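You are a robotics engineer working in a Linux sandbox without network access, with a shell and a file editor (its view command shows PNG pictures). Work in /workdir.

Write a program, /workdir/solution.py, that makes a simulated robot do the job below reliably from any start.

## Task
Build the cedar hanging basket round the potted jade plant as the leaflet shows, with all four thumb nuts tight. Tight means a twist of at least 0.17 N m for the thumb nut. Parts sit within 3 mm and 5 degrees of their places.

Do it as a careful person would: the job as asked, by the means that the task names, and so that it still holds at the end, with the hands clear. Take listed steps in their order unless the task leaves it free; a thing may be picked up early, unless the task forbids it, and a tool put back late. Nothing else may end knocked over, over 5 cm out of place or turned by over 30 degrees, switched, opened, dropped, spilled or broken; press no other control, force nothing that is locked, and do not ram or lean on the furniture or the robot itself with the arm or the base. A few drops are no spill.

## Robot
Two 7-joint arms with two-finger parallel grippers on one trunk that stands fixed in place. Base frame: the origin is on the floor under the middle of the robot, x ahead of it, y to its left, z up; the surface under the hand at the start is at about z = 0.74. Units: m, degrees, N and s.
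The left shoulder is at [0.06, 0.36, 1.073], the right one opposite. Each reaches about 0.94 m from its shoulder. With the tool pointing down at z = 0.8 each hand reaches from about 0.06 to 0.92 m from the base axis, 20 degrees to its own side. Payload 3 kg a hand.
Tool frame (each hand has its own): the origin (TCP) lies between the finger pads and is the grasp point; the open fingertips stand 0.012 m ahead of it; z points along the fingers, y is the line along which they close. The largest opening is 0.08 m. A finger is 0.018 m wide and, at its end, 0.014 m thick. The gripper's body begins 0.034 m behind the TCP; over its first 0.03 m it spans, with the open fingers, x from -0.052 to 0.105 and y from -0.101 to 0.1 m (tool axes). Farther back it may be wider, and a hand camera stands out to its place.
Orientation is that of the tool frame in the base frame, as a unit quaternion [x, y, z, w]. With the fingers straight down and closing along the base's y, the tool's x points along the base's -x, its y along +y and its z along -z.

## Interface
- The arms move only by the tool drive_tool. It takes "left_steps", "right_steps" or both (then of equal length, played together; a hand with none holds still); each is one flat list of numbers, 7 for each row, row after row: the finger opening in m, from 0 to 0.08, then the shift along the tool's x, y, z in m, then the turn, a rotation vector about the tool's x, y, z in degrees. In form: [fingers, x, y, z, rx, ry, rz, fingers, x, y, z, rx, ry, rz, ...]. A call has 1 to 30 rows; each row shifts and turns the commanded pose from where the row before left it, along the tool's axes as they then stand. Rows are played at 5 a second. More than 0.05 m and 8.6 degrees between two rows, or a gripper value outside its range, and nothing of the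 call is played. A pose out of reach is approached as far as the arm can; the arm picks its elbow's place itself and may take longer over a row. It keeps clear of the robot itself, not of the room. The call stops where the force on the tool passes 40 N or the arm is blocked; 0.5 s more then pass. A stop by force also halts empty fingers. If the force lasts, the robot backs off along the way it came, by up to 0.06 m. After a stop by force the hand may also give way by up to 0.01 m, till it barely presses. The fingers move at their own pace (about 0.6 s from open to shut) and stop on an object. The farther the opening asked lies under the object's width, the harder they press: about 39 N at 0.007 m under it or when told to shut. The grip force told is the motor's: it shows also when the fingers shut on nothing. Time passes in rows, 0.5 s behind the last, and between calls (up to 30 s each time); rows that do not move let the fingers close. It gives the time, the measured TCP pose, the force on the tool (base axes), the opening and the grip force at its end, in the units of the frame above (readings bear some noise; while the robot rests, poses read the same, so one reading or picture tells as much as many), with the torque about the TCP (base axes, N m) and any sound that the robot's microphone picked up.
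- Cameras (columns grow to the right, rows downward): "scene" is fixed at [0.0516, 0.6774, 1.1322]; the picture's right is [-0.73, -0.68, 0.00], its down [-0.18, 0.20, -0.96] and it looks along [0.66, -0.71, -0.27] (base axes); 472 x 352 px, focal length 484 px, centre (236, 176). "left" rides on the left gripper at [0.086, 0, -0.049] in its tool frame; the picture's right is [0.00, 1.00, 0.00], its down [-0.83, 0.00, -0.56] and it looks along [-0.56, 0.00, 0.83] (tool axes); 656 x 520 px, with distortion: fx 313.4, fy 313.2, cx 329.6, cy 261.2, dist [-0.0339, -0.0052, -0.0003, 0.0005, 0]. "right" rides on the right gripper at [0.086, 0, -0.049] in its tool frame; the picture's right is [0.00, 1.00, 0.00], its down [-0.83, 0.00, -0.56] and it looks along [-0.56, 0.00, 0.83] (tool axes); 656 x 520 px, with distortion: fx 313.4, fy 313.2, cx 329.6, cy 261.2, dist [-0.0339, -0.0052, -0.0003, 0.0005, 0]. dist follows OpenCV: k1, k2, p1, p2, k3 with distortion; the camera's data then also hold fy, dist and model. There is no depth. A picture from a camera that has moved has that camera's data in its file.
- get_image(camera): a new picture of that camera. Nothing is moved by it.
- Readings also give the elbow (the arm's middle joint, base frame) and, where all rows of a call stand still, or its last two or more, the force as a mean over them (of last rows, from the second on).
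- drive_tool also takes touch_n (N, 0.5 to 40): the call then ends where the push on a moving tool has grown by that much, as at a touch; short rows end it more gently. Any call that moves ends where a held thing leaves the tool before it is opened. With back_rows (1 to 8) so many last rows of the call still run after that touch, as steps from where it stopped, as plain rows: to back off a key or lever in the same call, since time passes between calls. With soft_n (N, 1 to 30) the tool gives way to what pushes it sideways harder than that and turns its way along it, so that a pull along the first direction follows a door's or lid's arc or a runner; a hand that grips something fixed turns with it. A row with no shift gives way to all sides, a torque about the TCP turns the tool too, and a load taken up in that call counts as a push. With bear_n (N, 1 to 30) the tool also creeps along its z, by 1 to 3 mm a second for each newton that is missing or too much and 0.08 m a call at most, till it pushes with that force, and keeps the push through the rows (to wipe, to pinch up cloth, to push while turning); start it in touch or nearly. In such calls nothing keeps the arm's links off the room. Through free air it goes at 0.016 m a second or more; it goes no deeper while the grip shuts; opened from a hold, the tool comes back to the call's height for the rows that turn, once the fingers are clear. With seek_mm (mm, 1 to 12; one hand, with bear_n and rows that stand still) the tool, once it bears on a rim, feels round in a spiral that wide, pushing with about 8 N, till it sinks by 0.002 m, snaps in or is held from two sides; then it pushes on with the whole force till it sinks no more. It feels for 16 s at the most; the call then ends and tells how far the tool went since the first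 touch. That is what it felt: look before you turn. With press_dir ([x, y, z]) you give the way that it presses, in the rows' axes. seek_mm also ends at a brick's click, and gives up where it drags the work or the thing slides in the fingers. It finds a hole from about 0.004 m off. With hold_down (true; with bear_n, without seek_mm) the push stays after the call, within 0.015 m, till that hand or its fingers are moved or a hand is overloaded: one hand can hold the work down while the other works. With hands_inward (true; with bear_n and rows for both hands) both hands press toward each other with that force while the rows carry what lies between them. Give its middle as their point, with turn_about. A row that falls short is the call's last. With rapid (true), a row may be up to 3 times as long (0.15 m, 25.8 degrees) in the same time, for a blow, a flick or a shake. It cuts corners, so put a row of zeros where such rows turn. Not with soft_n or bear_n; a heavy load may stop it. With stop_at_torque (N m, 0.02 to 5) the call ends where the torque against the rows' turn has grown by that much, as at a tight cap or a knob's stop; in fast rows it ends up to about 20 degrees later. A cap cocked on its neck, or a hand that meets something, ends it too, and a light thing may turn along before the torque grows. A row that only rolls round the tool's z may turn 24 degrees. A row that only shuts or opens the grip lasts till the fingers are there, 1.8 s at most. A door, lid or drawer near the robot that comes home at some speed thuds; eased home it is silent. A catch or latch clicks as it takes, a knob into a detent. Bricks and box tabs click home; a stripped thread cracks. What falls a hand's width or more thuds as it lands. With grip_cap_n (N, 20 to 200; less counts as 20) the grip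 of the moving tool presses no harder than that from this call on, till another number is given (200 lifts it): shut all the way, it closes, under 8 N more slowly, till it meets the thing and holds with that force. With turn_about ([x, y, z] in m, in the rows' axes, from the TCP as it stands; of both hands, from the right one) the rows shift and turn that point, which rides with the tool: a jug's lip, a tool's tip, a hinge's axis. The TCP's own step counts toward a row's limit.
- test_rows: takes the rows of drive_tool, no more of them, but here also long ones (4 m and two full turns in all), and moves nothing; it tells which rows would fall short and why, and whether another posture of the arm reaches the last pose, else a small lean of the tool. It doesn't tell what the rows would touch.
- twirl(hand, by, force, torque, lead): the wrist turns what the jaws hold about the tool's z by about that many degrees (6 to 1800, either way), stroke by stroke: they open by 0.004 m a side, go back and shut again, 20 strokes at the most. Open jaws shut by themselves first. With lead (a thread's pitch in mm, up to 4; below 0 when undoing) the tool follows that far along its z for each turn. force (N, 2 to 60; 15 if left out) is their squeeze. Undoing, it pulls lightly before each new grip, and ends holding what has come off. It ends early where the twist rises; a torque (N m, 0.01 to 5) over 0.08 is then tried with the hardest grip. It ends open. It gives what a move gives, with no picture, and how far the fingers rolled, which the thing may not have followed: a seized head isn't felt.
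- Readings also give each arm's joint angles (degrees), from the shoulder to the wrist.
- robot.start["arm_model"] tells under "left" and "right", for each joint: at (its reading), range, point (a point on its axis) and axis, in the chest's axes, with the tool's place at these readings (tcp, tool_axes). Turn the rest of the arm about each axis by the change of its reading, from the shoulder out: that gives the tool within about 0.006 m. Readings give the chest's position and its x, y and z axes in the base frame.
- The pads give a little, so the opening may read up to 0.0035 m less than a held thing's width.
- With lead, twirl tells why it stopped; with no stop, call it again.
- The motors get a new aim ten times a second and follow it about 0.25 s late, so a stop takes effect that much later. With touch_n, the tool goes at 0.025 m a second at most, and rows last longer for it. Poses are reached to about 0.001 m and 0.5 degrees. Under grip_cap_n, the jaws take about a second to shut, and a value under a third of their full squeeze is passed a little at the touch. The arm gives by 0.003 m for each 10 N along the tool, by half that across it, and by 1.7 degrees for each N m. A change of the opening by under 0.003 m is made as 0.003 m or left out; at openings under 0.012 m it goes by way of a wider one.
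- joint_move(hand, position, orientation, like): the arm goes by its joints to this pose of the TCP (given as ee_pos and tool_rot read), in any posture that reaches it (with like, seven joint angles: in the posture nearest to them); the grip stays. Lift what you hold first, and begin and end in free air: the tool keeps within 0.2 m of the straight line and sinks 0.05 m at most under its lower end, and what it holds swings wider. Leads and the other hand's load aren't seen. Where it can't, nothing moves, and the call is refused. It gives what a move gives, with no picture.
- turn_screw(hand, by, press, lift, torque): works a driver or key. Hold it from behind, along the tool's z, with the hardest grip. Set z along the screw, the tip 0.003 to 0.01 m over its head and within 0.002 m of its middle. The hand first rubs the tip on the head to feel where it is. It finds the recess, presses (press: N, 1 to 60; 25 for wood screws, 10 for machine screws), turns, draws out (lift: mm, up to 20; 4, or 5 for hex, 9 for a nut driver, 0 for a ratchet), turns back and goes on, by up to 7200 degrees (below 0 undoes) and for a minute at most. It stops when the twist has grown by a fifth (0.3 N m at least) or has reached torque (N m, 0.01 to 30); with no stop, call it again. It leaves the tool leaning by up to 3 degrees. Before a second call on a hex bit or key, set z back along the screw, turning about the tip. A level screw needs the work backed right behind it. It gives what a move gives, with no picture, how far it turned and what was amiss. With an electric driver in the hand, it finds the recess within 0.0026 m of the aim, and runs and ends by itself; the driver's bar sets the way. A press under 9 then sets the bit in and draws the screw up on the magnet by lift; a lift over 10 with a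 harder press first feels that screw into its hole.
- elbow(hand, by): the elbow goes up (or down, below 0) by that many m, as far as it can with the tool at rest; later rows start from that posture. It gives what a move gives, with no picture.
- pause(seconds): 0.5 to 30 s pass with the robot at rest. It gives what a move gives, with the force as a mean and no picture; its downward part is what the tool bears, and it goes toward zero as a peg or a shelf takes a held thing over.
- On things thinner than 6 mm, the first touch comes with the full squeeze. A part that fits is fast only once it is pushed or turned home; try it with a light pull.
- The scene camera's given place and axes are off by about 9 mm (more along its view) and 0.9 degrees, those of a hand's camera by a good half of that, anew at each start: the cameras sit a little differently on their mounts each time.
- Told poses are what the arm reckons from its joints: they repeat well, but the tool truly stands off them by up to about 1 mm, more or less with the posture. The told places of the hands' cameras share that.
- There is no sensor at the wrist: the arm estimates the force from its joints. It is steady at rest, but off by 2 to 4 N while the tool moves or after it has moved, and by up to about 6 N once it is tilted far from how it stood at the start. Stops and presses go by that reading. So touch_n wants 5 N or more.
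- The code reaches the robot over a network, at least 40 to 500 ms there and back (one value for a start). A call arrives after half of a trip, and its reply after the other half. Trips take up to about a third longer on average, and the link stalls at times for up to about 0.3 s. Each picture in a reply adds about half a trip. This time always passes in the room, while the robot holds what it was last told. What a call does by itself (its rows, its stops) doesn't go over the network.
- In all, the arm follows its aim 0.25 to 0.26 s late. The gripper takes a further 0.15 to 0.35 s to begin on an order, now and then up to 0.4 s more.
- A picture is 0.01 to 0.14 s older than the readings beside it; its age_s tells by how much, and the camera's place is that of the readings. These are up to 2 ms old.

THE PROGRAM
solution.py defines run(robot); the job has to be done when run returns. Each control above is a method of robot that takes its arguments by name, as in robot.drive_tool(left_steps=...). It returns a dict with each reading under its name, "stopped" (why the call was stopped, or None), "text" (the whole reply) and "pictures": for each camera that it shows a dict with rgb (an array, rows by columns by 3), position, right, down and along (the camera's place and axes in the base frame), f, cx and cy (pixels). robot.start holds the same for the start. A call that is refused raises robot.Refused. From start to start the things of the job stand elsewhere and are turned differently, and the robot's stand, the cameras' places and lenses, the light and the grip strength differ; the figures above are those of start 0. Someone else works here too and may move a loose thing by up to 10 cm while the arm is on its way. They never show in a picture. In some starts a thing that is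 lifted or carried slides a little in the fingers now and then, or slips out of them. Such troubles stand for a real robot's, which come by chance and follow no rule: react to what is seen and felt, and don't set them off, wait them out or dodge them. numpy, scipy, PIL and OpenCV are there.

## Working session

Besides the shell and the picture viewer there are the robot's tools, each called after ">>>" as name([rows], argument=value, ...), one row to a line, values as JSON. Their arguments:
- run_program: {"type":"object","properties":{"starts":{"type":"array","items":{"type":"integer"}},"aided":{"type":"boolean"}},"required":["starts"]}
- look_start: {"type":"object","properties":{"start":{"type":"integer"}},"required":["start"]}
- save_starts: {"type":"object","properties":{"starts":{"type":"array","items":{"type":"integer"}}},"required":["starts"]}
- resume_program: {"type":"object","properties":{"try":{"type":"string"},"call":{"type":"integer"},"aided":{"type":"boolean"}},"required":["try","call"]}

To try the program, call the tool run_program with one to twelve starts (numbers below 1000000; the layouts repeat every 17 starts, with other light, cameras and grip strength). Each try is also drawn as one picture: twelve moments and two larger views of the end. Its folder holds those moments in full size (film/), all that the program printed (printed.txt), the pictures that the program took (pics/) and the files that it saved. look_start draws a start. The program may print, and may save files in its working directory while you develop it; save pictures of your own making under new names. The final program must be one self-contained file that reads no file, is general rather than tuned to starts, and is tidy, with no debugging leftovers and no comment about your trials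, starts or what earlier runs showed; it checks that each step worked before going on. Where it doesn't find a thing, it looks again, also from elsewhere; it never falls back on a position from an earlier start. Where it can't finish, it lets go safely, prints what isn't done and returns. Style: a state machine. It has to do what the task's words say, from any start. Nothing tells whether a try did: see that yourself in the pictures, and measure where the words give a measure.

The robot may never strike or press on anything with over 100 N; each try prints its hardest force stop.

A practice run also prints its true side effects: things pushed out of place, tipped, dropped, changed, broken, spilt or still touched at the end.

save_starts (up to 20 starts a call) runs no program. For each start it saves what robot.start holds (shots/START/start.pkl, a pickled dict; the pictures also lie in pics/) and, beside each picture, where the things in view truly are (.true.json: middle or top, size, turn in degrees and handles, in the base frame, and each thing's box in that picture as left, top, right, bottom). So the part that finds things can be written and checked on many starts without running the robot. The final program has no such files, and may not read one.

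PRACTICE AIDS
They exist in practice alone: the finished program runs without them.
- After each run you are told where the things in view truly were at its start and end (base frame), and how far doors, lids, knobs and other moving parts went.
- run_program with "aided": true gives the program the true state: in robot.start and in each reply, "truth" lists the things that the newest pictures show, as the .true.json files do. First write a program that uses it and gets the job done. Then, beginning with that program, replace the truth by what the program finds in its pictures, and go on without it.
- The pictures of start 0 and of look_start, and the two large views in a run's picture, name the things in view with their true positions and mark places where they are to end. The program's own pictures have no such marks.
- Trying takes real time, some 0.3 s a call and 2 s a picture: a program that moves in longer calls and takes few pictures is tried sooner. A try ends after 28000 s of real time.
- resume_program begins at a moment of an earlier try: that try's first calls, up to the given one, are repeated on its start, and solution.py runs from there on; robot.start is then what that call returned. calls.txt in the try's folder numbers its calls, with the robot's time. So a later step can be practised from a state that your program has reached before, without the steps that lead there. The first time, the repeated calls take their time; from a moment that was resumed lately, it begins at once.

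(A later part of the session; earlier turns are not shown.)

View /workdir/v/scene0.png

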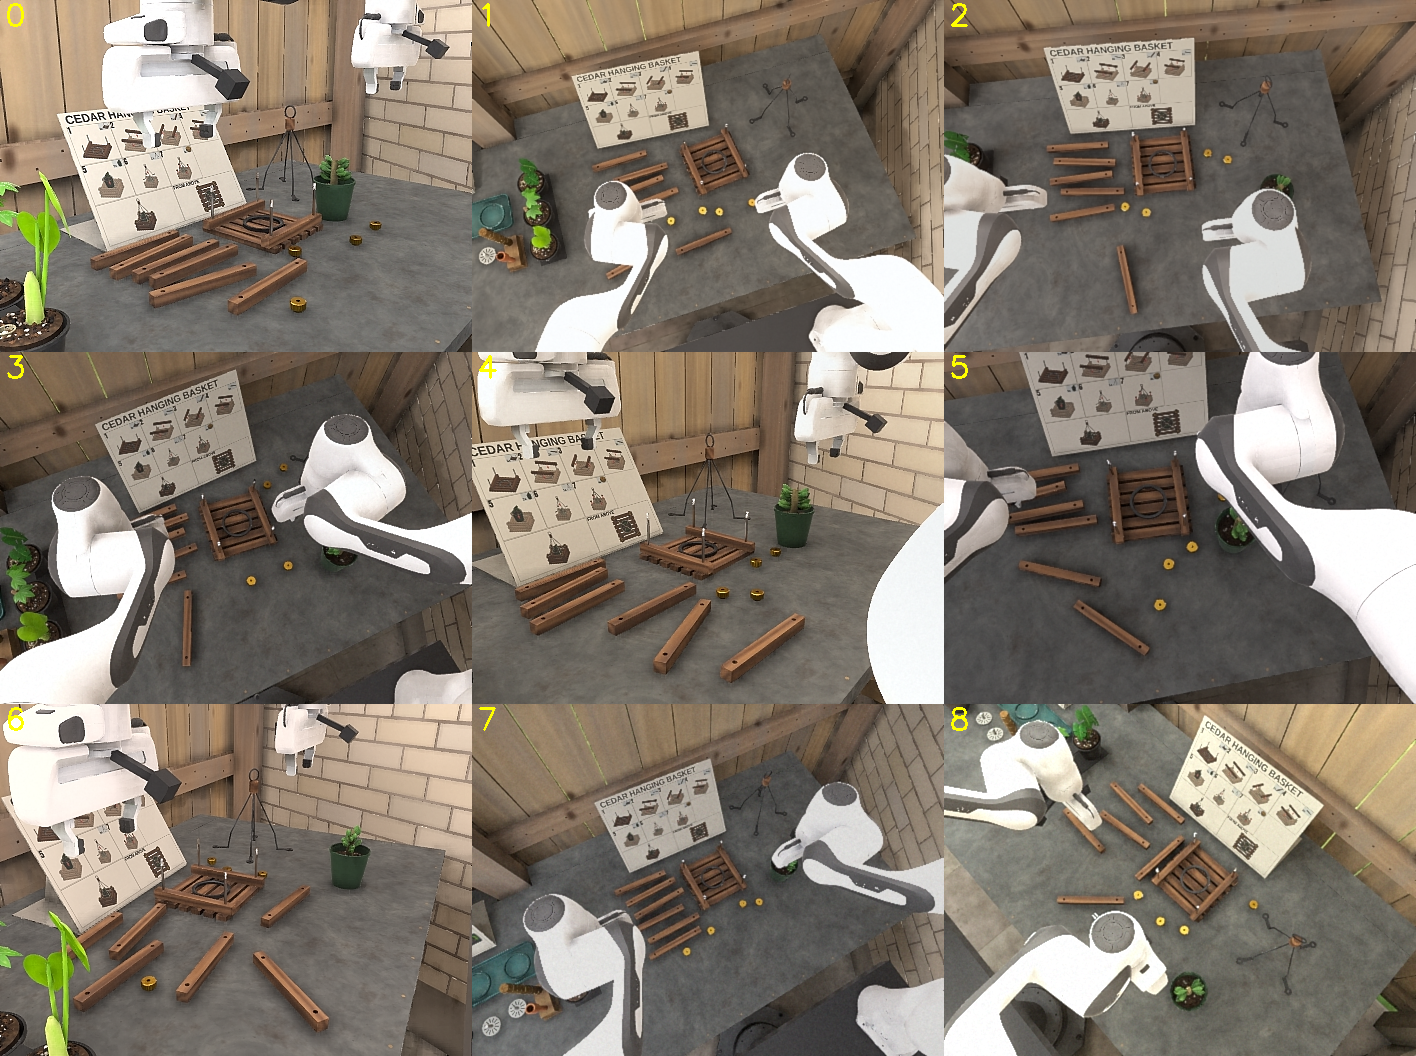

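View /workdir/v/scene1.png

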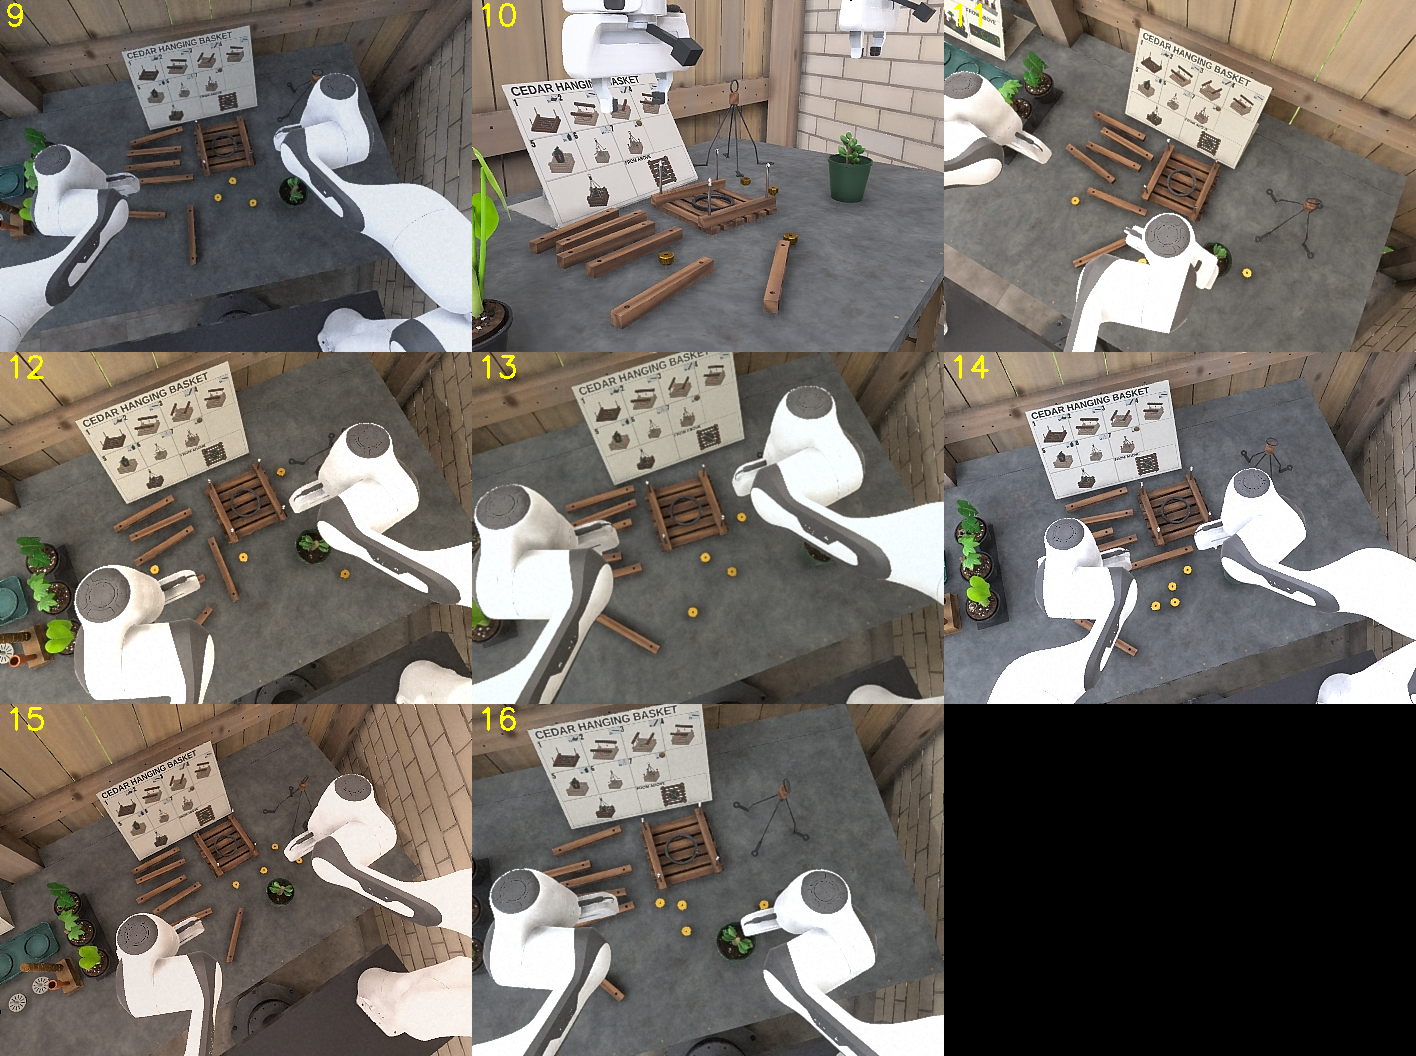

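```bash
cd /workdir; cat > lib0.py <<'E'
import numpy as np, pickle, cv2
from scipy.spatial.transform import Rotation as Rot
DOWN=np.array([[-1.,0,0],[0,1,0],[0,0,-1]])
def Rz(a): return Rot.from_euler('z',a,degrees=True).as_matrix()
def Ry(a): return Rot.from_euler('y',a,degrees=True).as_matrix()
def Rx(a): return Rot.from_euler('x',a,degrees=True).as_matrix()
class B:
    def __init__(s,robot):
        s.r=robot; s.last=robot.start; s.n=0; s.grip={h:robot.start[h+'_grip_width'] for h in('left','right')}
    def pose(s,h):
        return np.array(s.last[h+'_ee_pos']),Rot.from_quat(s.last[h+'_tool_rot']).as_matrix()
    def rows(s,p0,R0,p1,R1,g,step=0.04,ang=8):
        rv=Rot.from_matrix(R0.T@R1).as_rotvec()
        n=int(max(1,np.ceil(np.linalg.norm(p1-p0)/step),np.ceil(np.degrees(np.linalg.norm(rv))/ang)))
        out=[];R=R0
        for i in range(n):
            out.append([g,*(R.T@(p1-p0)/n),*np.degrees(rv/n)]); R=R@Rot.from_rotvec(rv/n).as_matrix()
        return out
    def go(s,h,p,R=None,g=None,step=0.04,ang=8,**kw):
        p0,R0=s.pose(h); R=R0 if R is None else R
        if g is not None: s.grip[h]=g
        rows=s.rows(p0,R0,np.array(p,float),R,s.grip[h],step,ang)
        for i in range(0,len(rows),30):
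            s.last=s.r.drive_tool(**{h+'_steps':[float(x) for r in rows[i:i+30] for x in r]},**kw)
            if s.last['stopped']: break
        p1,R1=s.pose(h)
        print('go',h,np.round(p,4),'err',np.round((p1-p)*1000,1),np.round(Rot.from_matrix(R1@R.T).as_rotvec(degrees=True),2),s.last['stopped'],'F',s.last[h+'_contact_force'],'w',s.last[h+'_grip_width'],'t',s.last['clock'],list(s.last.get('pictures',{})),s.last[h+'_joint angles'])
        return s.last
    def pic(s,c,name=None):
        r=s.r.get_image(camera=c); p=r['pictures'][c]
        s.n+=1
        pickle.dump(dict(r),open(f'{name or "p%03d"%s.n}.pkl','wb'))
        return p
E
cat lib0.py > solution.py; cat >> solution.py <<'E'
def run(robot):
    b=B(robot)
    print(robot.start.keys())
    print(robot.start.get('truth'))
    b.go('left',[0.45,0.40,1.15],DOWN)
    print(b.last['text']); print(b.last.keys())
    for y,z,x in ((-0.11,0.93,0.83),(0.0,0.93,0.83),(0.11,0.93,0.83),(0.11,0.86,0.79),(0,0.88,0.80)):
        b.go('right',[x-0.03,y,z+0.09],Ry(-25)@DOWN)
        b.pic('right')
    print(b.r.get_image(camera='right')['text'])
    b.go('right',[0.70,-0.114,1.0],DOWN); b.pic('right')
    b.go('right',[0.70,-0.114,0.92],DOWN); b.pic('right')
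    b.go('right',[0.60,-0.114,0.92],DOWN); b.pic('right')
    b.go('right',[0.60,-0.114,1.0],DOWN);
    b.go('right',[0.62,-0.3,1.0],DOWN); b.pic('right')
    b.go('right',[0.76,-0.42,1.05],DOWN); b.pic('right')
    b.go('right',[0.76,-0.42,1.02],Ry(-25)@DOWN); b.pic('right')
E
```

```text
(no output)
```

>>> run_program(starts=[0], aided=true)

```text
start 0: the program ran to its end; ended at 21 s after 25 calls; force stops 0; side effects: none; picture: runs/003_start0/film.png
truly, at the start (base frame, m): basket floor middle [0.718, -0.114, 0.793], turned 3.0 degrees; cedar slat middle [0.529, 0.09, 0.75], turned -86.0 degrees; cedar slat middle [0.611, 0.162, 0.75], turned -102.0 degrees; cedar slat middle [0.678, 0.122, 0.75], turned -91.0 degrees; cedar slat middle [0.718, 0.131, 0.75], turned -89.0 degrees; cedar slat middle [0.767, 0.15, 0.75], turned -83.0 degrees; cedar slat middle [0.818, 0.152, 0.75], turned -89.0 degrees; potted jade plant middle [0.654, -0.299, 0.818], turned -93.0 degrees; basket hanger middle [0.881, -0.422, 0.862], turned -178.0 degrees; thumb nut middle [0.456, 0.113, 0.748], turned 46.0 degrees; thumb nut middle [0.582, -0.051, 0.748], turned -173.0 degrees; thumb nut middle [0.525, -0.182, 0.748], turned 112.0 degrees; thumb nut middle [0.536, -0.289, 0.748], turned 25.0 degrees; young elephant ear middle [0.59, 0.461, 0.872], turned 0.0 degrees; young money tree middle [0.705, 0.46, 0.856], turned 0.0 degrees; nursery pack middle [0.705, 0.47, 0.777], turned -90.0 degrees
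truly, at the end (base frame, m): basket floor middle [0.718, -0.114, 0.793], turned 3.0 degrees; cedar slat middle [0.529, 0.09, 0.75], turned -86.0 degrees; cedar slat middle [0.611, 0.162, 0.75], turned -102.0 degrees; cedar slat middle [0.678, 0.122, 0.75], turned -91.0 degrees; cedar slat middle [0.718, 0.131, 0.75], turned -89.0 degrees; cedar slat middle [0.767, 0.15, 0.75], turned -83.0 degrees; cedar slat middle [0.818, 0.152, 0.75], turned -89.0 degrees; potted jade plant middle [0.654, -0.299, 0.818], turned -93.0 degrees; basket hanger middle [0.881, -0.422, 0.862], turned -178.0 degrees; thumb nut middle [0.456, 0.113, 0.748], turned 46.0 degrees; thumb nut middle [0.582, -0.051, 0.748], turned -173.0 degrees; thumb nut middle [0.525, -0.182, 0.748], turned 112.0 degrees; thumb nut middle [0.536, -0.289, 0.748], turned 25.0 degrees; young elephant ear middle [0.59, 0.461, 0.872], turned 0.0 degrees; moss pole middle [0.645, 0.588, 0.857], turned -90.0 degrees; watering stake middle [0.585, 0.588, 0.808], turned -90.0 degrees
 -0.3481, 1.3991]
left joints allow a turn about the tool's z of: [260.0, -180.0]
chest position: [0.0002, -0.0002, 1.0731]
chest axes: [[1.0, 0.0001, -0.0001], [-0.0001, 1.0, 0.0001], [0.0001, -0.0001, 1.0]]
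dict_keys(['stopped', 'text', 'clock', 'left_ee_pos', 'left_tool_rot', 'left_contact_force', 'left_torque', 'left_grip_width', 'left_gripper_force', 'left_joint angles', 'left_elbow', 'right_ee_pos', 'right_tool_rot', 'right_contact_force', 'right_torque', 'right_grip_width', 'right_gripper_force', 'right_joint angles', 'right_elbow', "left joints allow a turn about the tool's z of", 'chest position', 'chest axes', 'truth', 'pictures'])
go right [ 0.8  -0.11  1.02] err [-0.7 -0.5 -0.2] [-0.25  0.04  0.06] None F [-1.0, 1.4, -1.6] w 0.08 t 4.3 [] [15.7, 33.5, 4.9, 85.7, -17.6, 38.5, 30.8]
go right [0.8  0.   1.02] err [ 0.8 -0.9  0.2] [-0.06  0.04 -0.25] None F [-0.5, 0.3, -0.8] w 0.08 t 5.7 [] [24.8, 43.7, 4.2, 68.2, -19.3, 47.3, 38.0]
go right [0.8  0.11 1.02] err [ -3.2 -12.4   0.6] [ 0.25  0.04 -0.06] None F [-1.3, 1.8, -1.8] w 0.08 t 7.2 [] [34.9, 65.2, -1.5, 29.9, -13.7, 64.5, 38.3]
go right [0.76 0.11 0.95] err [ 0.5 -0.6  0.1] [ 0.15 -0.29  0.39] None F [-1.5, 0.9, -3.2] w 0.08 t 8.7 [] [37.4, 54.1, -2.6, 59.9, -17.1, 46.4, 45.6]
go right [0.77 0.   0.97] err [-0.6  0.8  0.4] [0.22 0.04 0.05] None F [-2.1, -0.6, -1.1] w 0.08 t 10.0 [] [30.2, 40.4, -2.5, 81.3, -16.5, 37.2, 39.9]
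taken
go right [ 0.7   -0.114  1.   ] err [ 0.  -0.2  0.4] [ 0.   -0.11 -0.23] None F [-1.1, 0.8, 1.3] w 0.08 t 11.7 [] [17.6, 27.6, 4.1, 90.5, -2.2, 61.9, 22.5]
go right [ 0.7   -0.114  0.92 ] err [-0.1 -0.4  0.3] [-0.23  0.23  0.23] None F [-0.5, 0.8, 1.0] w 0.08 t 13.1 [] [17.7, 33.2, 3.9, 93.8, -2.8, 53.4, 22.4]
go right [ 0.6   -0.114  0.92 ] err [-0.4  0.9  0.5] [-0.11 -0.11 -0.34] None F [-0.5, 1.3, -0.7] w 0.08 t 14.6 [] [19.6, 18.7, 5.1, 117.4, -2.5, 44.0, 26.6]
go right [ 0.6   -0.114  1.   ] err [ 0.6 -0.9 -0.6] [-0.11 -0.11  0.23] None F [-0.5, 0.5, -1.9] w 0.08 t 15.7 [] [19.1, 12.0, 5.5, 114.0, -1.5, 54.1, 25.3]
go right [ 0.62 -0.3   1.  ] err [-0.4 -0.1 -0.9] [0.34 0.23 0.  ] None F [-1.4, 2.3, -1.1] w 0.08 t 17.3 [] [7.7, 7.2, -1.8, 120.6, 0.8, 52.4, 5.5]
go right [ 0.76 -0.42  1.05] err [-0.5  0.5  0.8] [0.   0.11 0.11] None F [-3.0, 1.0, -1.8] w 0.08 t 19.1 [] [-0.7, 29.1, -5.4, 80.7, 2.8, 70.5, -6.5]
go right [ 0.76 -0.42  1.02] err [0.4 0.4 0. ] [-0.36  0.04  0.04] None F [-2.1, -0.5, -0.2] w 0.08 t 20.6 [] [-1.2, 19.5, -3.9, 108.7, 6.5, 27.0, -9.9]
```

```bash
cd /workdir/runs/003_start0; ls -R . | head -80; head -c 3000 printed.txt | tail -c 1500; cat calls.txt | cut -c1-200 | head
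```

```text
.:
calls.txt
film
film.png
p001.pkl
p002.pkl
p003.pkl
p004.pkl
p005.pkl
p006.pkl
p007.pkl
p008.pkl
p009.pkl
p010.pkl
p011.pkl
pics
printed.txt
solution.py

./film:
00_0s.png
01_0s.png
02_6s.png
03_6s.png
04_6s.png
05_12s.png
06_12s.png
07_17s.png
08_17s.png
09_17s.png
10_21s.png
11_21s.png

./pics:
000_left.json
000_left.png
000_right.json
000_right.png
000_scene.json
000_scene.png
003_right.json
003_right.png
006_right.json
006_right.png
008_right.json
008_right.png
010_right.json
010_right.png
012_right.json
012_right.png
013_right.json
013_right.png
016_right.json
016_right.png
018_right.json
018_right.png
020_right.json
020_right.png
024_right.json
024_right.png
026_right.json
026_right.png
028_right.json
028_right.png
6]}, {'name': 'basket hanger', 'centre': [0.881, -0.422, 0.862], 'size': [0.181, 0.181, 0.243], 'yaw': -178.0, 'tilt': 0, 'foot_top_z': [0.74, 0.983]}, {'name': 'thumb nut', 'centre': [0.456, 0.113, 0.748], 'size': [0.025, 0.025, 0.016], 'yaw': 46.0, 'tilt': 0, 'foot_top_z': [0.74, 0.756]}, {'name': 'thumb nut', 'centre': [0.582, -0.051, 0.748], 'size': [0.025, 0.025, 0.016], 'yaw': -173.0, 'tilt': 0, 'foot_top_z': [0.74, 0.756]}, {'name': 'thumb nut', 'centre': [0.525, -0.182, 0.748], 'size': [0.025, 0.025, 0.016], 'yaw': 112.0, 'tilt': 0, 'foot_top_z': [0.74, 0.756]}, {'name': 'thumb nut', 'centre': [0.536, -0.289, 0.748], 'size': [0.025, 0.025, 0.016], 'yaw': 25.0, 'tilt': 0, 'foot_top_z': [0.74, 0.756]}, {'name': 'young elephant ear', 'centre': [0.59, 0.461, 0.872], 'size': [0.082, 0.1, 0.249], 'yaw': 0.0, 'tilt': 0, 'foot_top_z': [0.748, 0.997]}, {'name': 'young money tree', 'centre': [0.705, 0.46, 0.856], 'size': [0.104, 0.102, 0.217], 'yaw': 0.0, 'tilt': 0, 'foot_top_z': [0.748, 0.965]}, {'name': 'nursery pack', 'centre': [0.705, 0.47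, 0.777], 'size': [0.093, 0.321, 0.075], 'yaw': -90.0, 'tilt': 0, 'foot_top_z': [0.74, 0.815]}]
go left [0.45 0.4  1.15] err [-0.5 -0.3  0.3] [-0.11 -0.11  0.  ] None F [0.7, -2.1, -0.6] w 0.08 t 1.8 [] [-0.3, -30.5, -4.7, 136.9, -2.3, 73.4, -3.6]
clock: 1.8
left_ee_pos: [0.4495, 0.3997, 1.1503]
left_tool_rot: [0.0, 1.0, -0.001, 0.001]
left_contact_force: [0.7, -2.1, -0.6]
left_torque: [0.08, -0.08, -0.21]
left_grip_width: 0.08
left_grippe1 1.8 s drive_tool
2 4.3 s drive_tool
3 4.4 s get_image
4 5.7 s drive_tool
5 5.8 s get_image
6 7.2 s drive_tool
7 7.3 s get_image
8 8.7 s drive_tool
9 8.8 s get_image
10 10.0 s drive_tool
```

View /workdir/runs/003_start0/film.png

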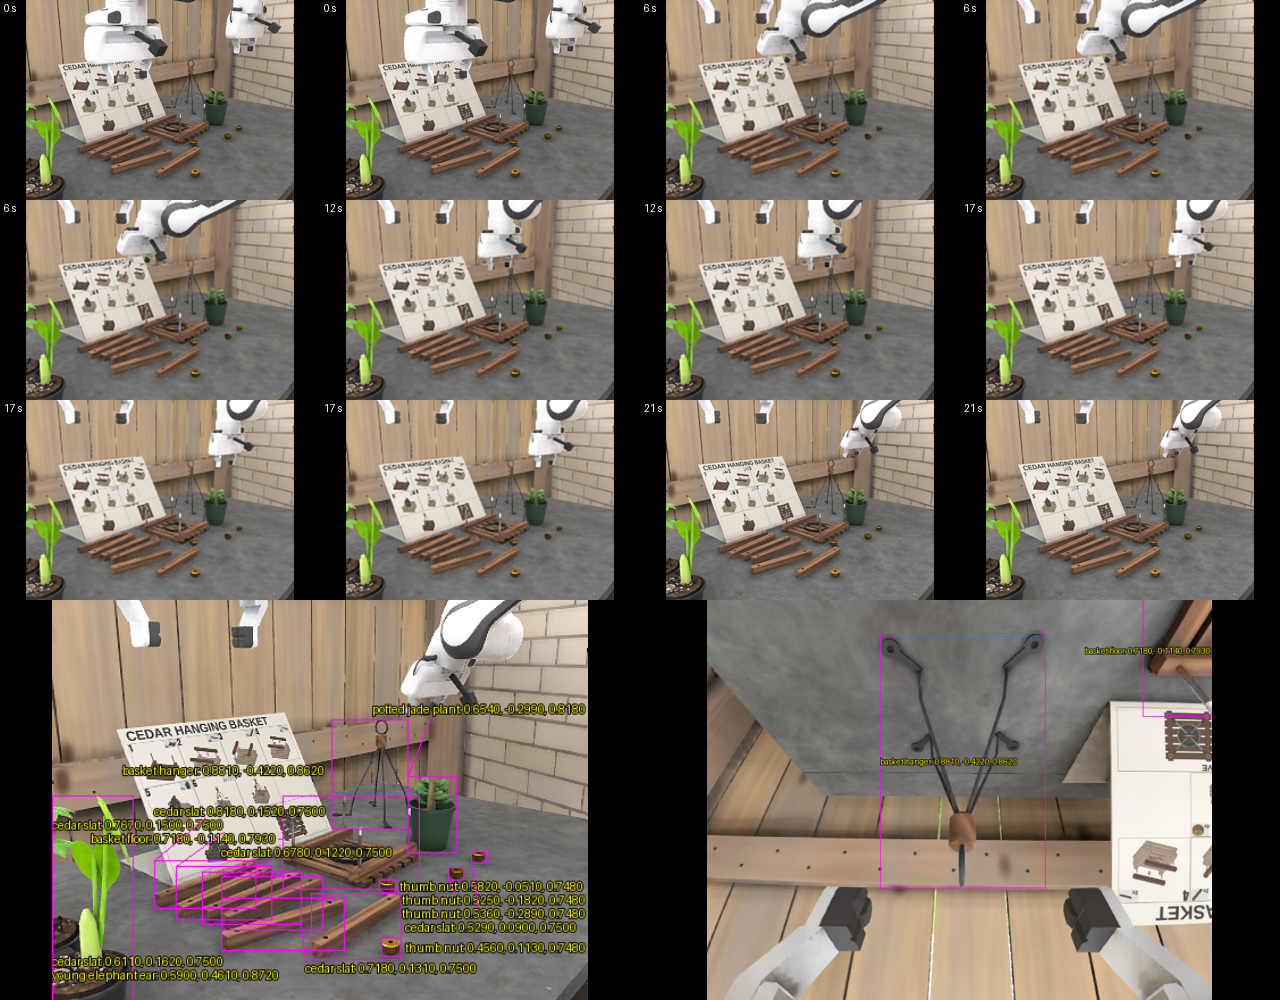

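```bash
cd /workdir; python3 - <<'E'
import cv2,numpy as np
d='runs/003_start0/pics/'
for name,ids in (('a',(3,6,10,12)),('b',(16,18,20,24))):
    ims=[cv2.imread(d+'%03d_right.png'%i)[::-1,::-1] for i in ids]
    im=np.vstack([np.hstack(ims[:2]),np.hstack(ims[2:])])
    cv2.imwrite(f'v/{name}.png',cv2.resize(im,None,fx=1.3,fy=1.3,interpolation=cv2.INTER_CUBIC))
E
```

```text
(no output)
```

View /workdir/v/a.png

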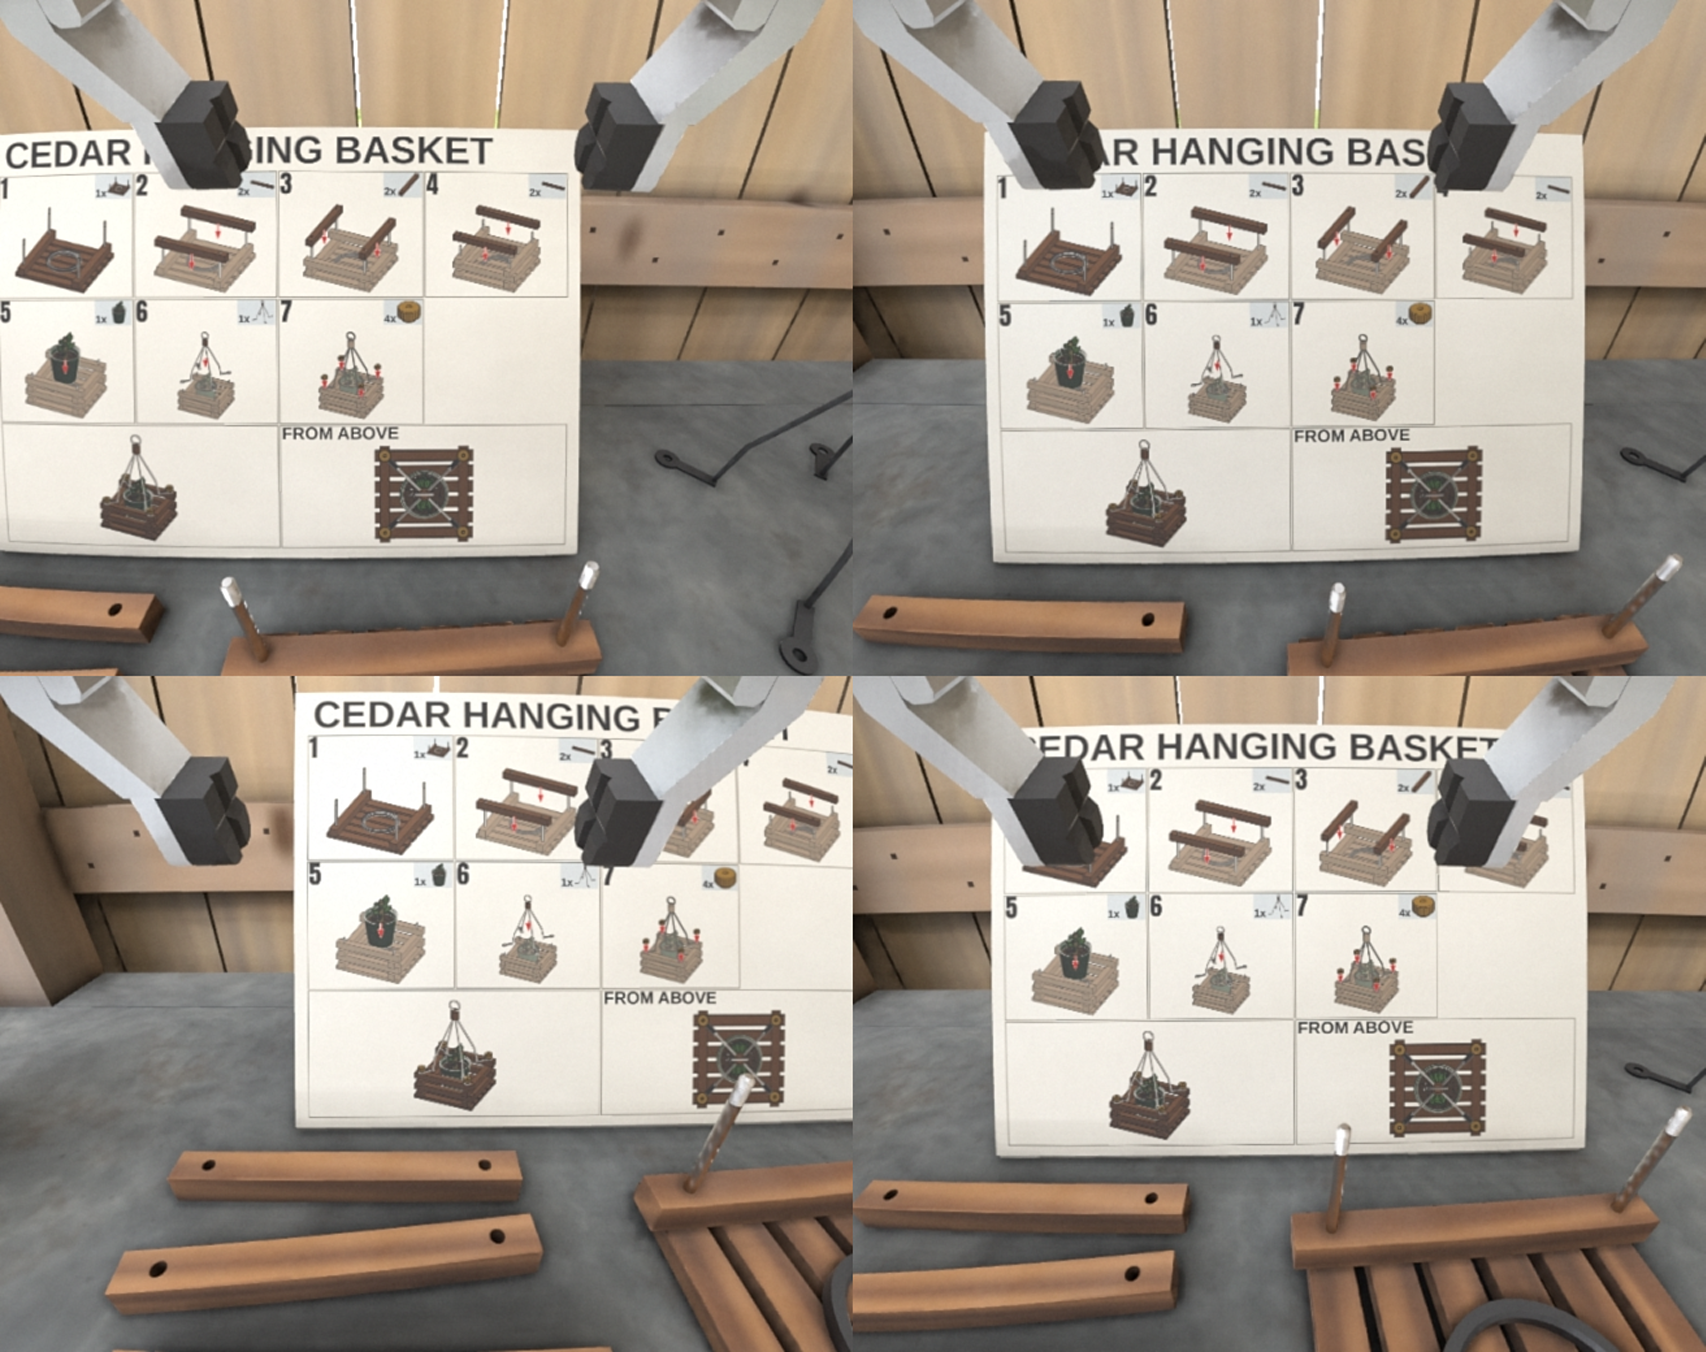

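View /workdir/v/b.png

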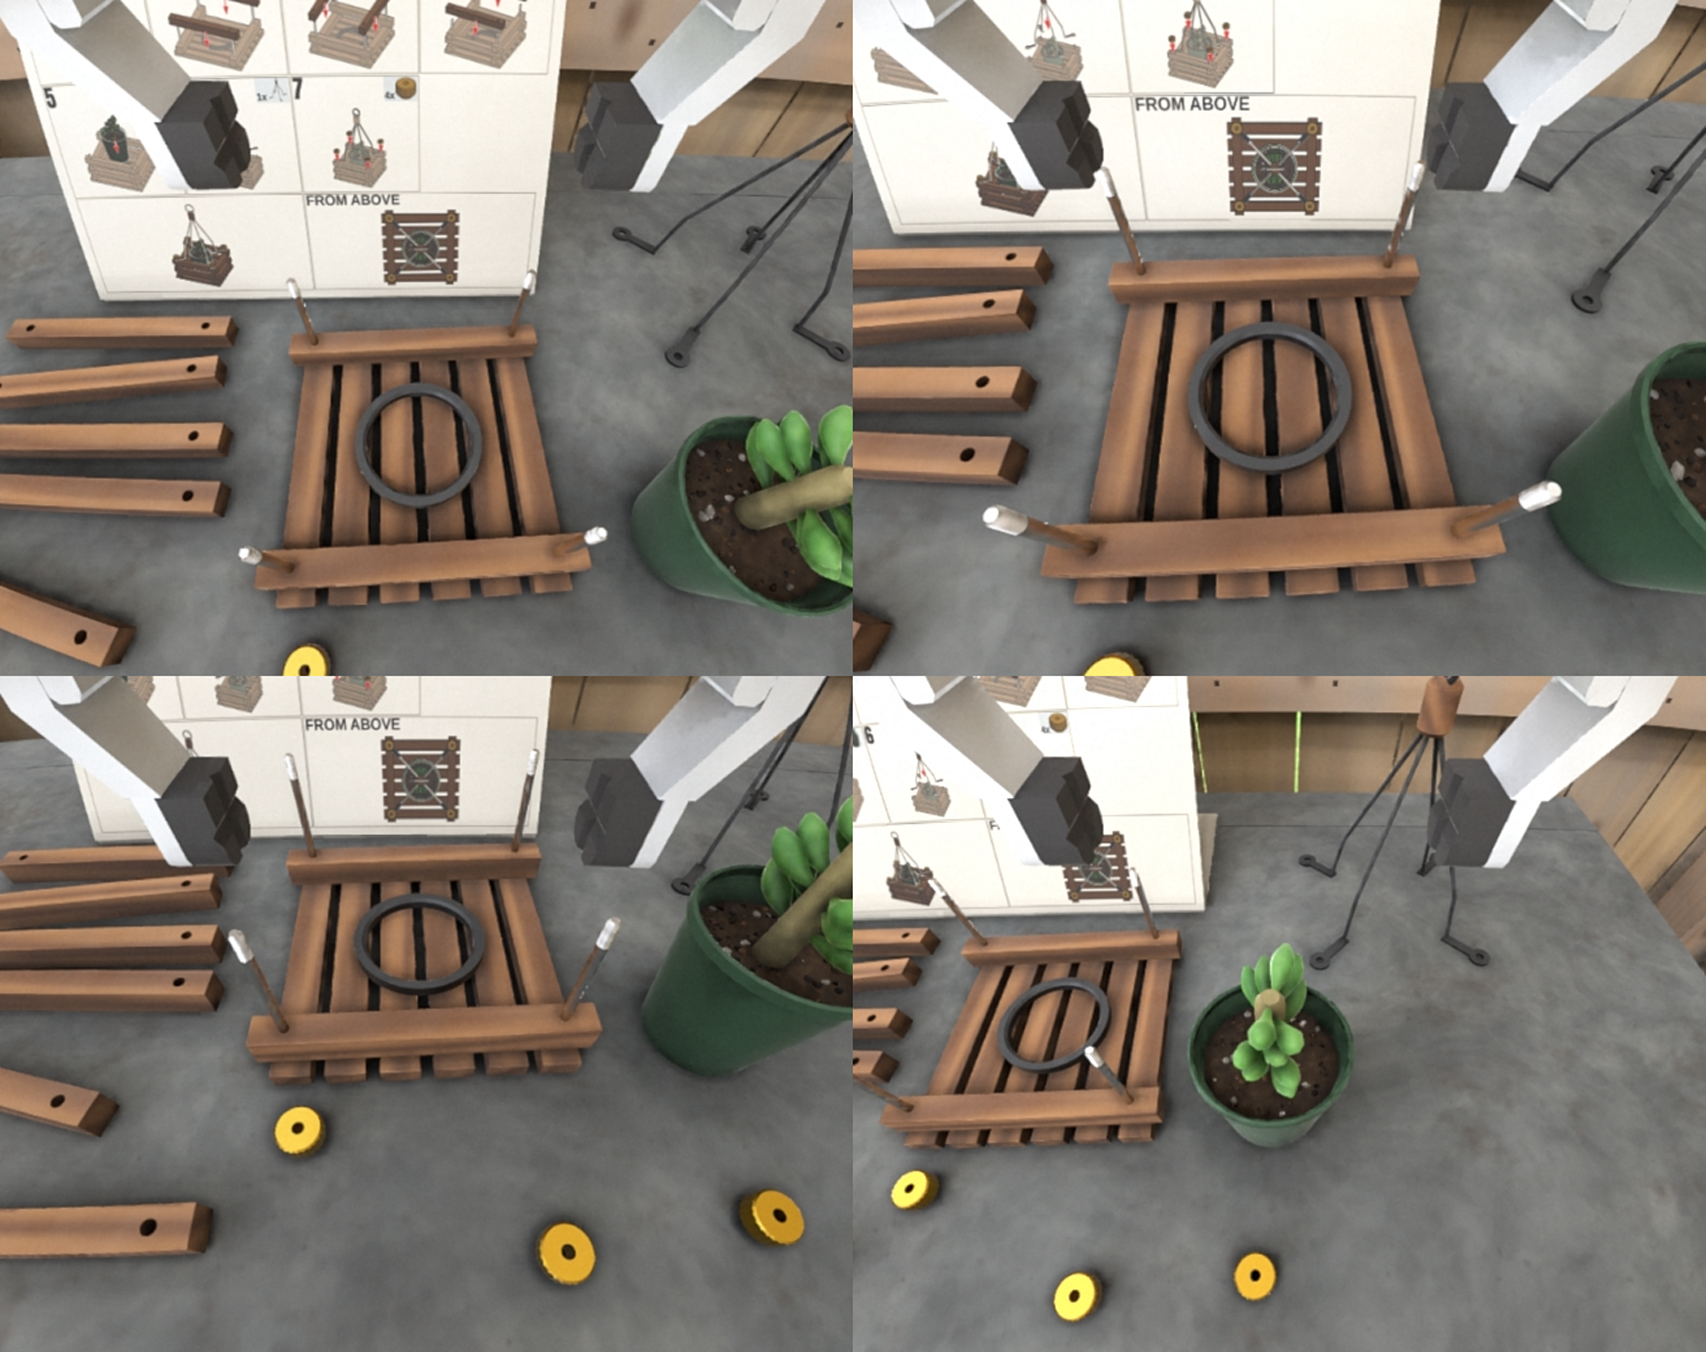

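```bash
cd /workdir
cat lib0.py > solution.py; cat >> solution.py <<'E'
def look(b,h,cam,target,roll=0):
    # put the camera at cam looking at target
    cam=np.array(cam,float);a=np.array(target,float)-cam;a/=np.linalg.norm(a)
    r=np.cross([0,0,1.],a);r/=np.linalg.norm(r);d=np.cross(a,r)
    C=np.stack([r,d,a],1)
    Ct=np.array([[0,1,0],[-0.8267,0,-0.5627],[-0.5627,0,0.8267]]).T
    R=C@Ct.T
    b.go(h,cam-R@np.array([0.086,0,-0.049]),R); b.pic(h)
def run(robot):
    b=B(robot)
    b.go('left',[0.45,0.40,1.15],DOWN)
    c=np.array([0.58,-0.10,1.0])
    for yaw in (0,-45,-90,45,90):
        b.go('right',c,Rz(yaw)@DOWN); b.pic('right')
    b.go('right',c,DOWN)
    for i in range(3):
        b.last=robot.drive_tool(right_steps=[0.08,0,0,0,0,0,0]); print(b.last['right_ee_pos'],b.last['right_tool_rot'],b.last['clock'])
    b.go('right',c+[0.08,0,0],Ry(20)@DOWN); b.pic('right')
    b.go('right',c+[0,0.08,0],Rx(-20)@DOWN); b.pic('right')
    b.go('right',c+[0,-0.08,0],Rx(20)@DOWN); b.pic('right')
    # rods, close
    b.go('right',[0.66,-0.04,0.90],DOWN); b.pic('right')
    b.go('right',[0.62,-0.04,0.865],DOWN); b.pic('right')
    b.go('right',[0.62,-0.04,0.92],DOWN)
    # slat close
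    b.go('right',[0.53,0.07,0.90],Rz(90)@DOWN)
    b.go('right',[0.53,0.09,0.785],Rz(94)@DOWN); b.pic('right')
    b.go('right',[0.53,0.07,0.90],Rz(90)@DOWN)
    b.go('right',[0.53,-0.182,0.88],DOWN)
    b.go('right',[0.55,-0.182,0.78],DOWN); b.pic('right')
    b.go('right',[0.53,-0.182,0.95],DOWN)
    # plant
    b.go('right',[0.68,-0.299,0.96],DOWN); b.pic('right')
    b.go('right',[0.654,-0.299,0.96],Rz(90)@DOWN); b.pic('right')
    b.go('right',[0.55,-0.299,0.98],DOWN)
    look(b,'right',[0.46,-0.299,0.90],[0.654,-0.299,0.83])
    b.go('right',[0.55,-0.45,1.0],DOWN)
    look(b,'right',[0.62,-0.50,0.90],[0.654,-0.299,0.83])
    # hanger
    look(b,'right',[0.64,-0.52,0.93],[0.881,-0.422,0.86])
    b.go('right',[0.70,-0.45,1.05],DOWN)
    look(b,'right',[0.72,-0.422,1.0],[0.881,-0.422,0.92])
    b.go('right',[0.80,-0.422,1.03],DOWN); b.pic('right')
    b.go('right',[0.70,-0.45,1.05],DOWN)
    b.go('right',[0.78,-0.51,0.86],DOWN); b.pic('right')
    b.go('right',[0.70,-0.45,1.05],DOWN)
    # leaflet
    b.go('right',[0.72,-0.1,1.05],DOWN)
    look(b,'right',[0.79,-0.11,0.90],[0.92,-0.09,0.79])
    b.go('right',[0.72,-0.1,1.05],DOWN)
    # gripper seen by left
    b.go('right',[0.55,-0.12,1.0],DOWN)
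    look(b,'left',[0.55,0.22,1.09],[0.55,-0.12,1.07])
    b.go('right',[0.55,-0.12,1.0],Rz(90)@DOWN); b.pic('left')
    b.go('right',[0.55,-0.12,1.0],Rz(-90)@DOWN); b.pic('left')
    b.go('right',[0.55,-0.12,1.0],Rz(-90)@DOWN,g=0.0); b.pic('left'); b.pic('right')
E
```

```text
(no output)
```

>>> run_program(starts=[0])

```text
start 0: the program ran to its end; ended at 93 s after 69 calls; force stops 0; side effects: none; picture: runs/004_start0/film.png
truly, at the start (base frame, m): basket floor middle [0.718, -0.114, 0.793], turned 3.0 degrees; cedar slat middle [0.529, 0.09, 0.75], turned -86.0 degrees; cedar slat middle [0.611, 0.162, 0.75], turned -102.0 degrees; cedar slat middle [0.678, 0.122, 0.75], turned -91.0 degrees; cedar slat middle [0.718, 0.131, 0.75], turned -89.0 degrees; cedar slat middle [0.767, 0.15, 0.75], turned -83.0 degrees; cedar slat middle [0.818, 0.152, 0.75], turned -89.0 degrees; potted jade plant middle [0.654, -0.299, 0.818], turned -93.0 degrees; basket hanger middle [0.881, -0.422, 0.862], turned -178.0 degrees; thumb nut middle [0.456, 0.113, 0.748], turned 46.0 degrees; thumb nut middle [0.582, -0.051, 0.748], turned -173.0 degrees; thumb nut middle [0.525, -0.182, 0.748], turned 112.0 degrees; thumb nut middle [0.536, -0.289, 0.748], turned 25.0 degrees; young elephant ear middle [0.59, 0.461, 0.872], turned 0.0 degrees; young money tree middle [0.705, 0.46, 0.856], turned 0.0 degrees; nursery pack middle [0.705, 0.47, 0.777], turned -90.0 degrees
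truly, at the end (base frame, m): basket floor middle [0.718, -0.114, 0.793], turned 3.0 degrees; cedar slat middle [0.529, 0.09, 0.75], turned -86.0 degrees; cedar slat middle [0.611, 0.162, 0.75], turned -102.0 degrees; cedar slat middle [0.678, 0.122, 0.75], turned -91.0 degrees; cedar slat middle [0.718, 0.131, 0.75], turned -89.0 degrees; cedar slat middle [0.767, 0.15, 0.75], turned -83.0 degrees; cedar slat middle [0.818, 0.152, 0.75], turned -89.0 degrees; potted jade plant middle [0.654, -0.299, 0.818], turned -93.0 degrees; basket hanger middle [0.881, -0.422, 0.862], turned -178.0 degrees; thumb nut middle [0.456, 0.113, 0.748], turned 46.0 degrees; thumb nut middle [0.582, -0.051, 0.748], turned -173.0 degrees; thumb nut middle [0.525, -0.182, 0.748], turned 112.0 degrees; thumb nut middle [0.536, -0.289, 0.748], turned 25.0 degrees
0.4032  0.9123] err [-0.1 -0.1 -0.3] [ 0.15 -0.22  0.21] None F [-1.7, 0.5, 1.3] w 0.08 t 55.1 [] [20.6, 25.3, -36.8, 116.3, 60.2, 64.8, -132.8]
go right [ 0.73   -0.4834  0.9489] err [-1.   0.3 -0.4] [-0.02  0.43 -0.1 ] None F [-1.7, 0.9, -2.6] w 0.08 t 57.4 [] [23.6, 28.6, -38.3, 112.2, 84.6, 34.7, -97.8]
go right [ 0.7  -0.45  1.05] err [ 0.5 -1.8 -0.2] [-0.11 -0.11 -0.23] None F [-1.6, 2.3, -0.7] w 0.08 t 59.4 [] [42.6, 32.2, -62.1, 96.1, 29.9, 70.1, -26.2]
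go right [ 0.819  -0.422   0.9994] err [0.5 1.8 0.3] [ 0.25  0.26 -0.05] None F [-1.0, 0.7, -1.4] w 0.08 t 60.9 [] [34.9, 41.0, -47.7, 93.7, 53.3, 35.1, -36.4]
go right [ 0.8   -0.422  1.03 ] err [-0.5 -0.3 -0.2] [ 0.   -0.57  0.  ] None F [-0.8, 1.5, 0.4] w 0.08 t 62.6 [] [26.0, 49.2, -51.3, 67.0, 37.1, 79.0, -20.9]
go right [ 0.7  -0.45  1.05] err [0.5 0.6 0.1] [0.   0.23 0.11] None F [-1.3, -0.1, -0.2] w 0.08 t 64.0 [] [42.6, 32.3, -62.0, 95.9, 30.0, 70.5, -26.3]
go right [ 0.78 -0.51  0.86] err [-0.3  0.   1.6] [-0.11  0.11  0.23] None F [0.2, 2.3, 0.4] w 0.08 t 65.8 [] [19.1, 58.1, -45.1, 76.4, 42.4, 62.7, -31.7]
go right [ 0.7  -0.45  1.05] err [-0.5 -0.4 -1.6] [ 0.23 -0.23 -0.34] None F [-1.0, 1.1, 0.5] w 0.08 t 67.8 [] [42.3, 31.4, -61.2, 96.7, 29.5, 69.4, -25.8]
go right [ 0.72 -0.1   1.05] err [-0.7 -0.4 -2.1] [-0.34  0.23  0.  ] None F [1.3, 1.3, 0.8] w 0.08 t 70.2 [] [58.5, 42.7, -54.3, 76.9, 34.0, 77.6, 4.5]
go right [ 0.885  -0.0954  0.8764] err [-10.5  -0.   11.4] [-0.09  0.87 -0.3 ] None F [-0.9, 1.4, -0.7] w 0.08 t 72.4 [] [28.1, 79.9, -39.5, 25.2, 38.3, 65.6, 4.1]
go right [ 0.72 -0.1   1.05] err [0.1 0.4 0. ] [ 0.   -0.11 -0.11] None F [-0.1, 0.9, 0.5] w 0.08 t 74.7 [] [55.1, 39.6, -48.1, 77.3, 29.3, 75.7, 6.8]
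go right [ 0.55 -0.12  1.  ] err [-0.3  1.   0.8] [ 0.   -0.23 -0.11] None F [-1.5, 0.4, 1.4] w 0.08 t 76.3 [] [90.2, 9.8, -65.4, 124.2, 11.3, 52.0, 18.3]
go left [0.55   0.1287 1.1282] err [-0.1  0.3  0.2] [0.1  0.03 0.25] None F [1.7, -2.7, -2.7] w 0.08 t 80.3 [] [43.3, -8.8, -29.9, 127.8, 56.1, 60.0, -106.5]
go right [ 0.55 -0.12  1.  ] err [ 0.1 -0.1  0.2] [0.   0.16 0.49] None F [-2.1, 0.1, -1.1] w 0.08 t 83.4 [] [75.8, 6.7, -50.6, 124.1, 6.6, 51.8, -69.2]
go right [ 0.55 -0.12  1.  ] err [-0.4  0.3  0.2] [ 0.24 -0.08 -0.32] None F [-1.1, 2.6, 1.3] w 0.08 t 91.2 [] [-53.3, 47.7, 90.8, 120.6, -51.6, 70.3, -208.9]
go right [ 0.55 -0.12  1.  ] err [ 0.3  0.  -0.6] [ 0.08  0.08 -0.08] None F [-2.3, 1.3, -1.1] w 0.0 t 92.8 [] [-53.0, 47.6, 90.6, 120.4, -51.5, 70.5, -209.2]
```

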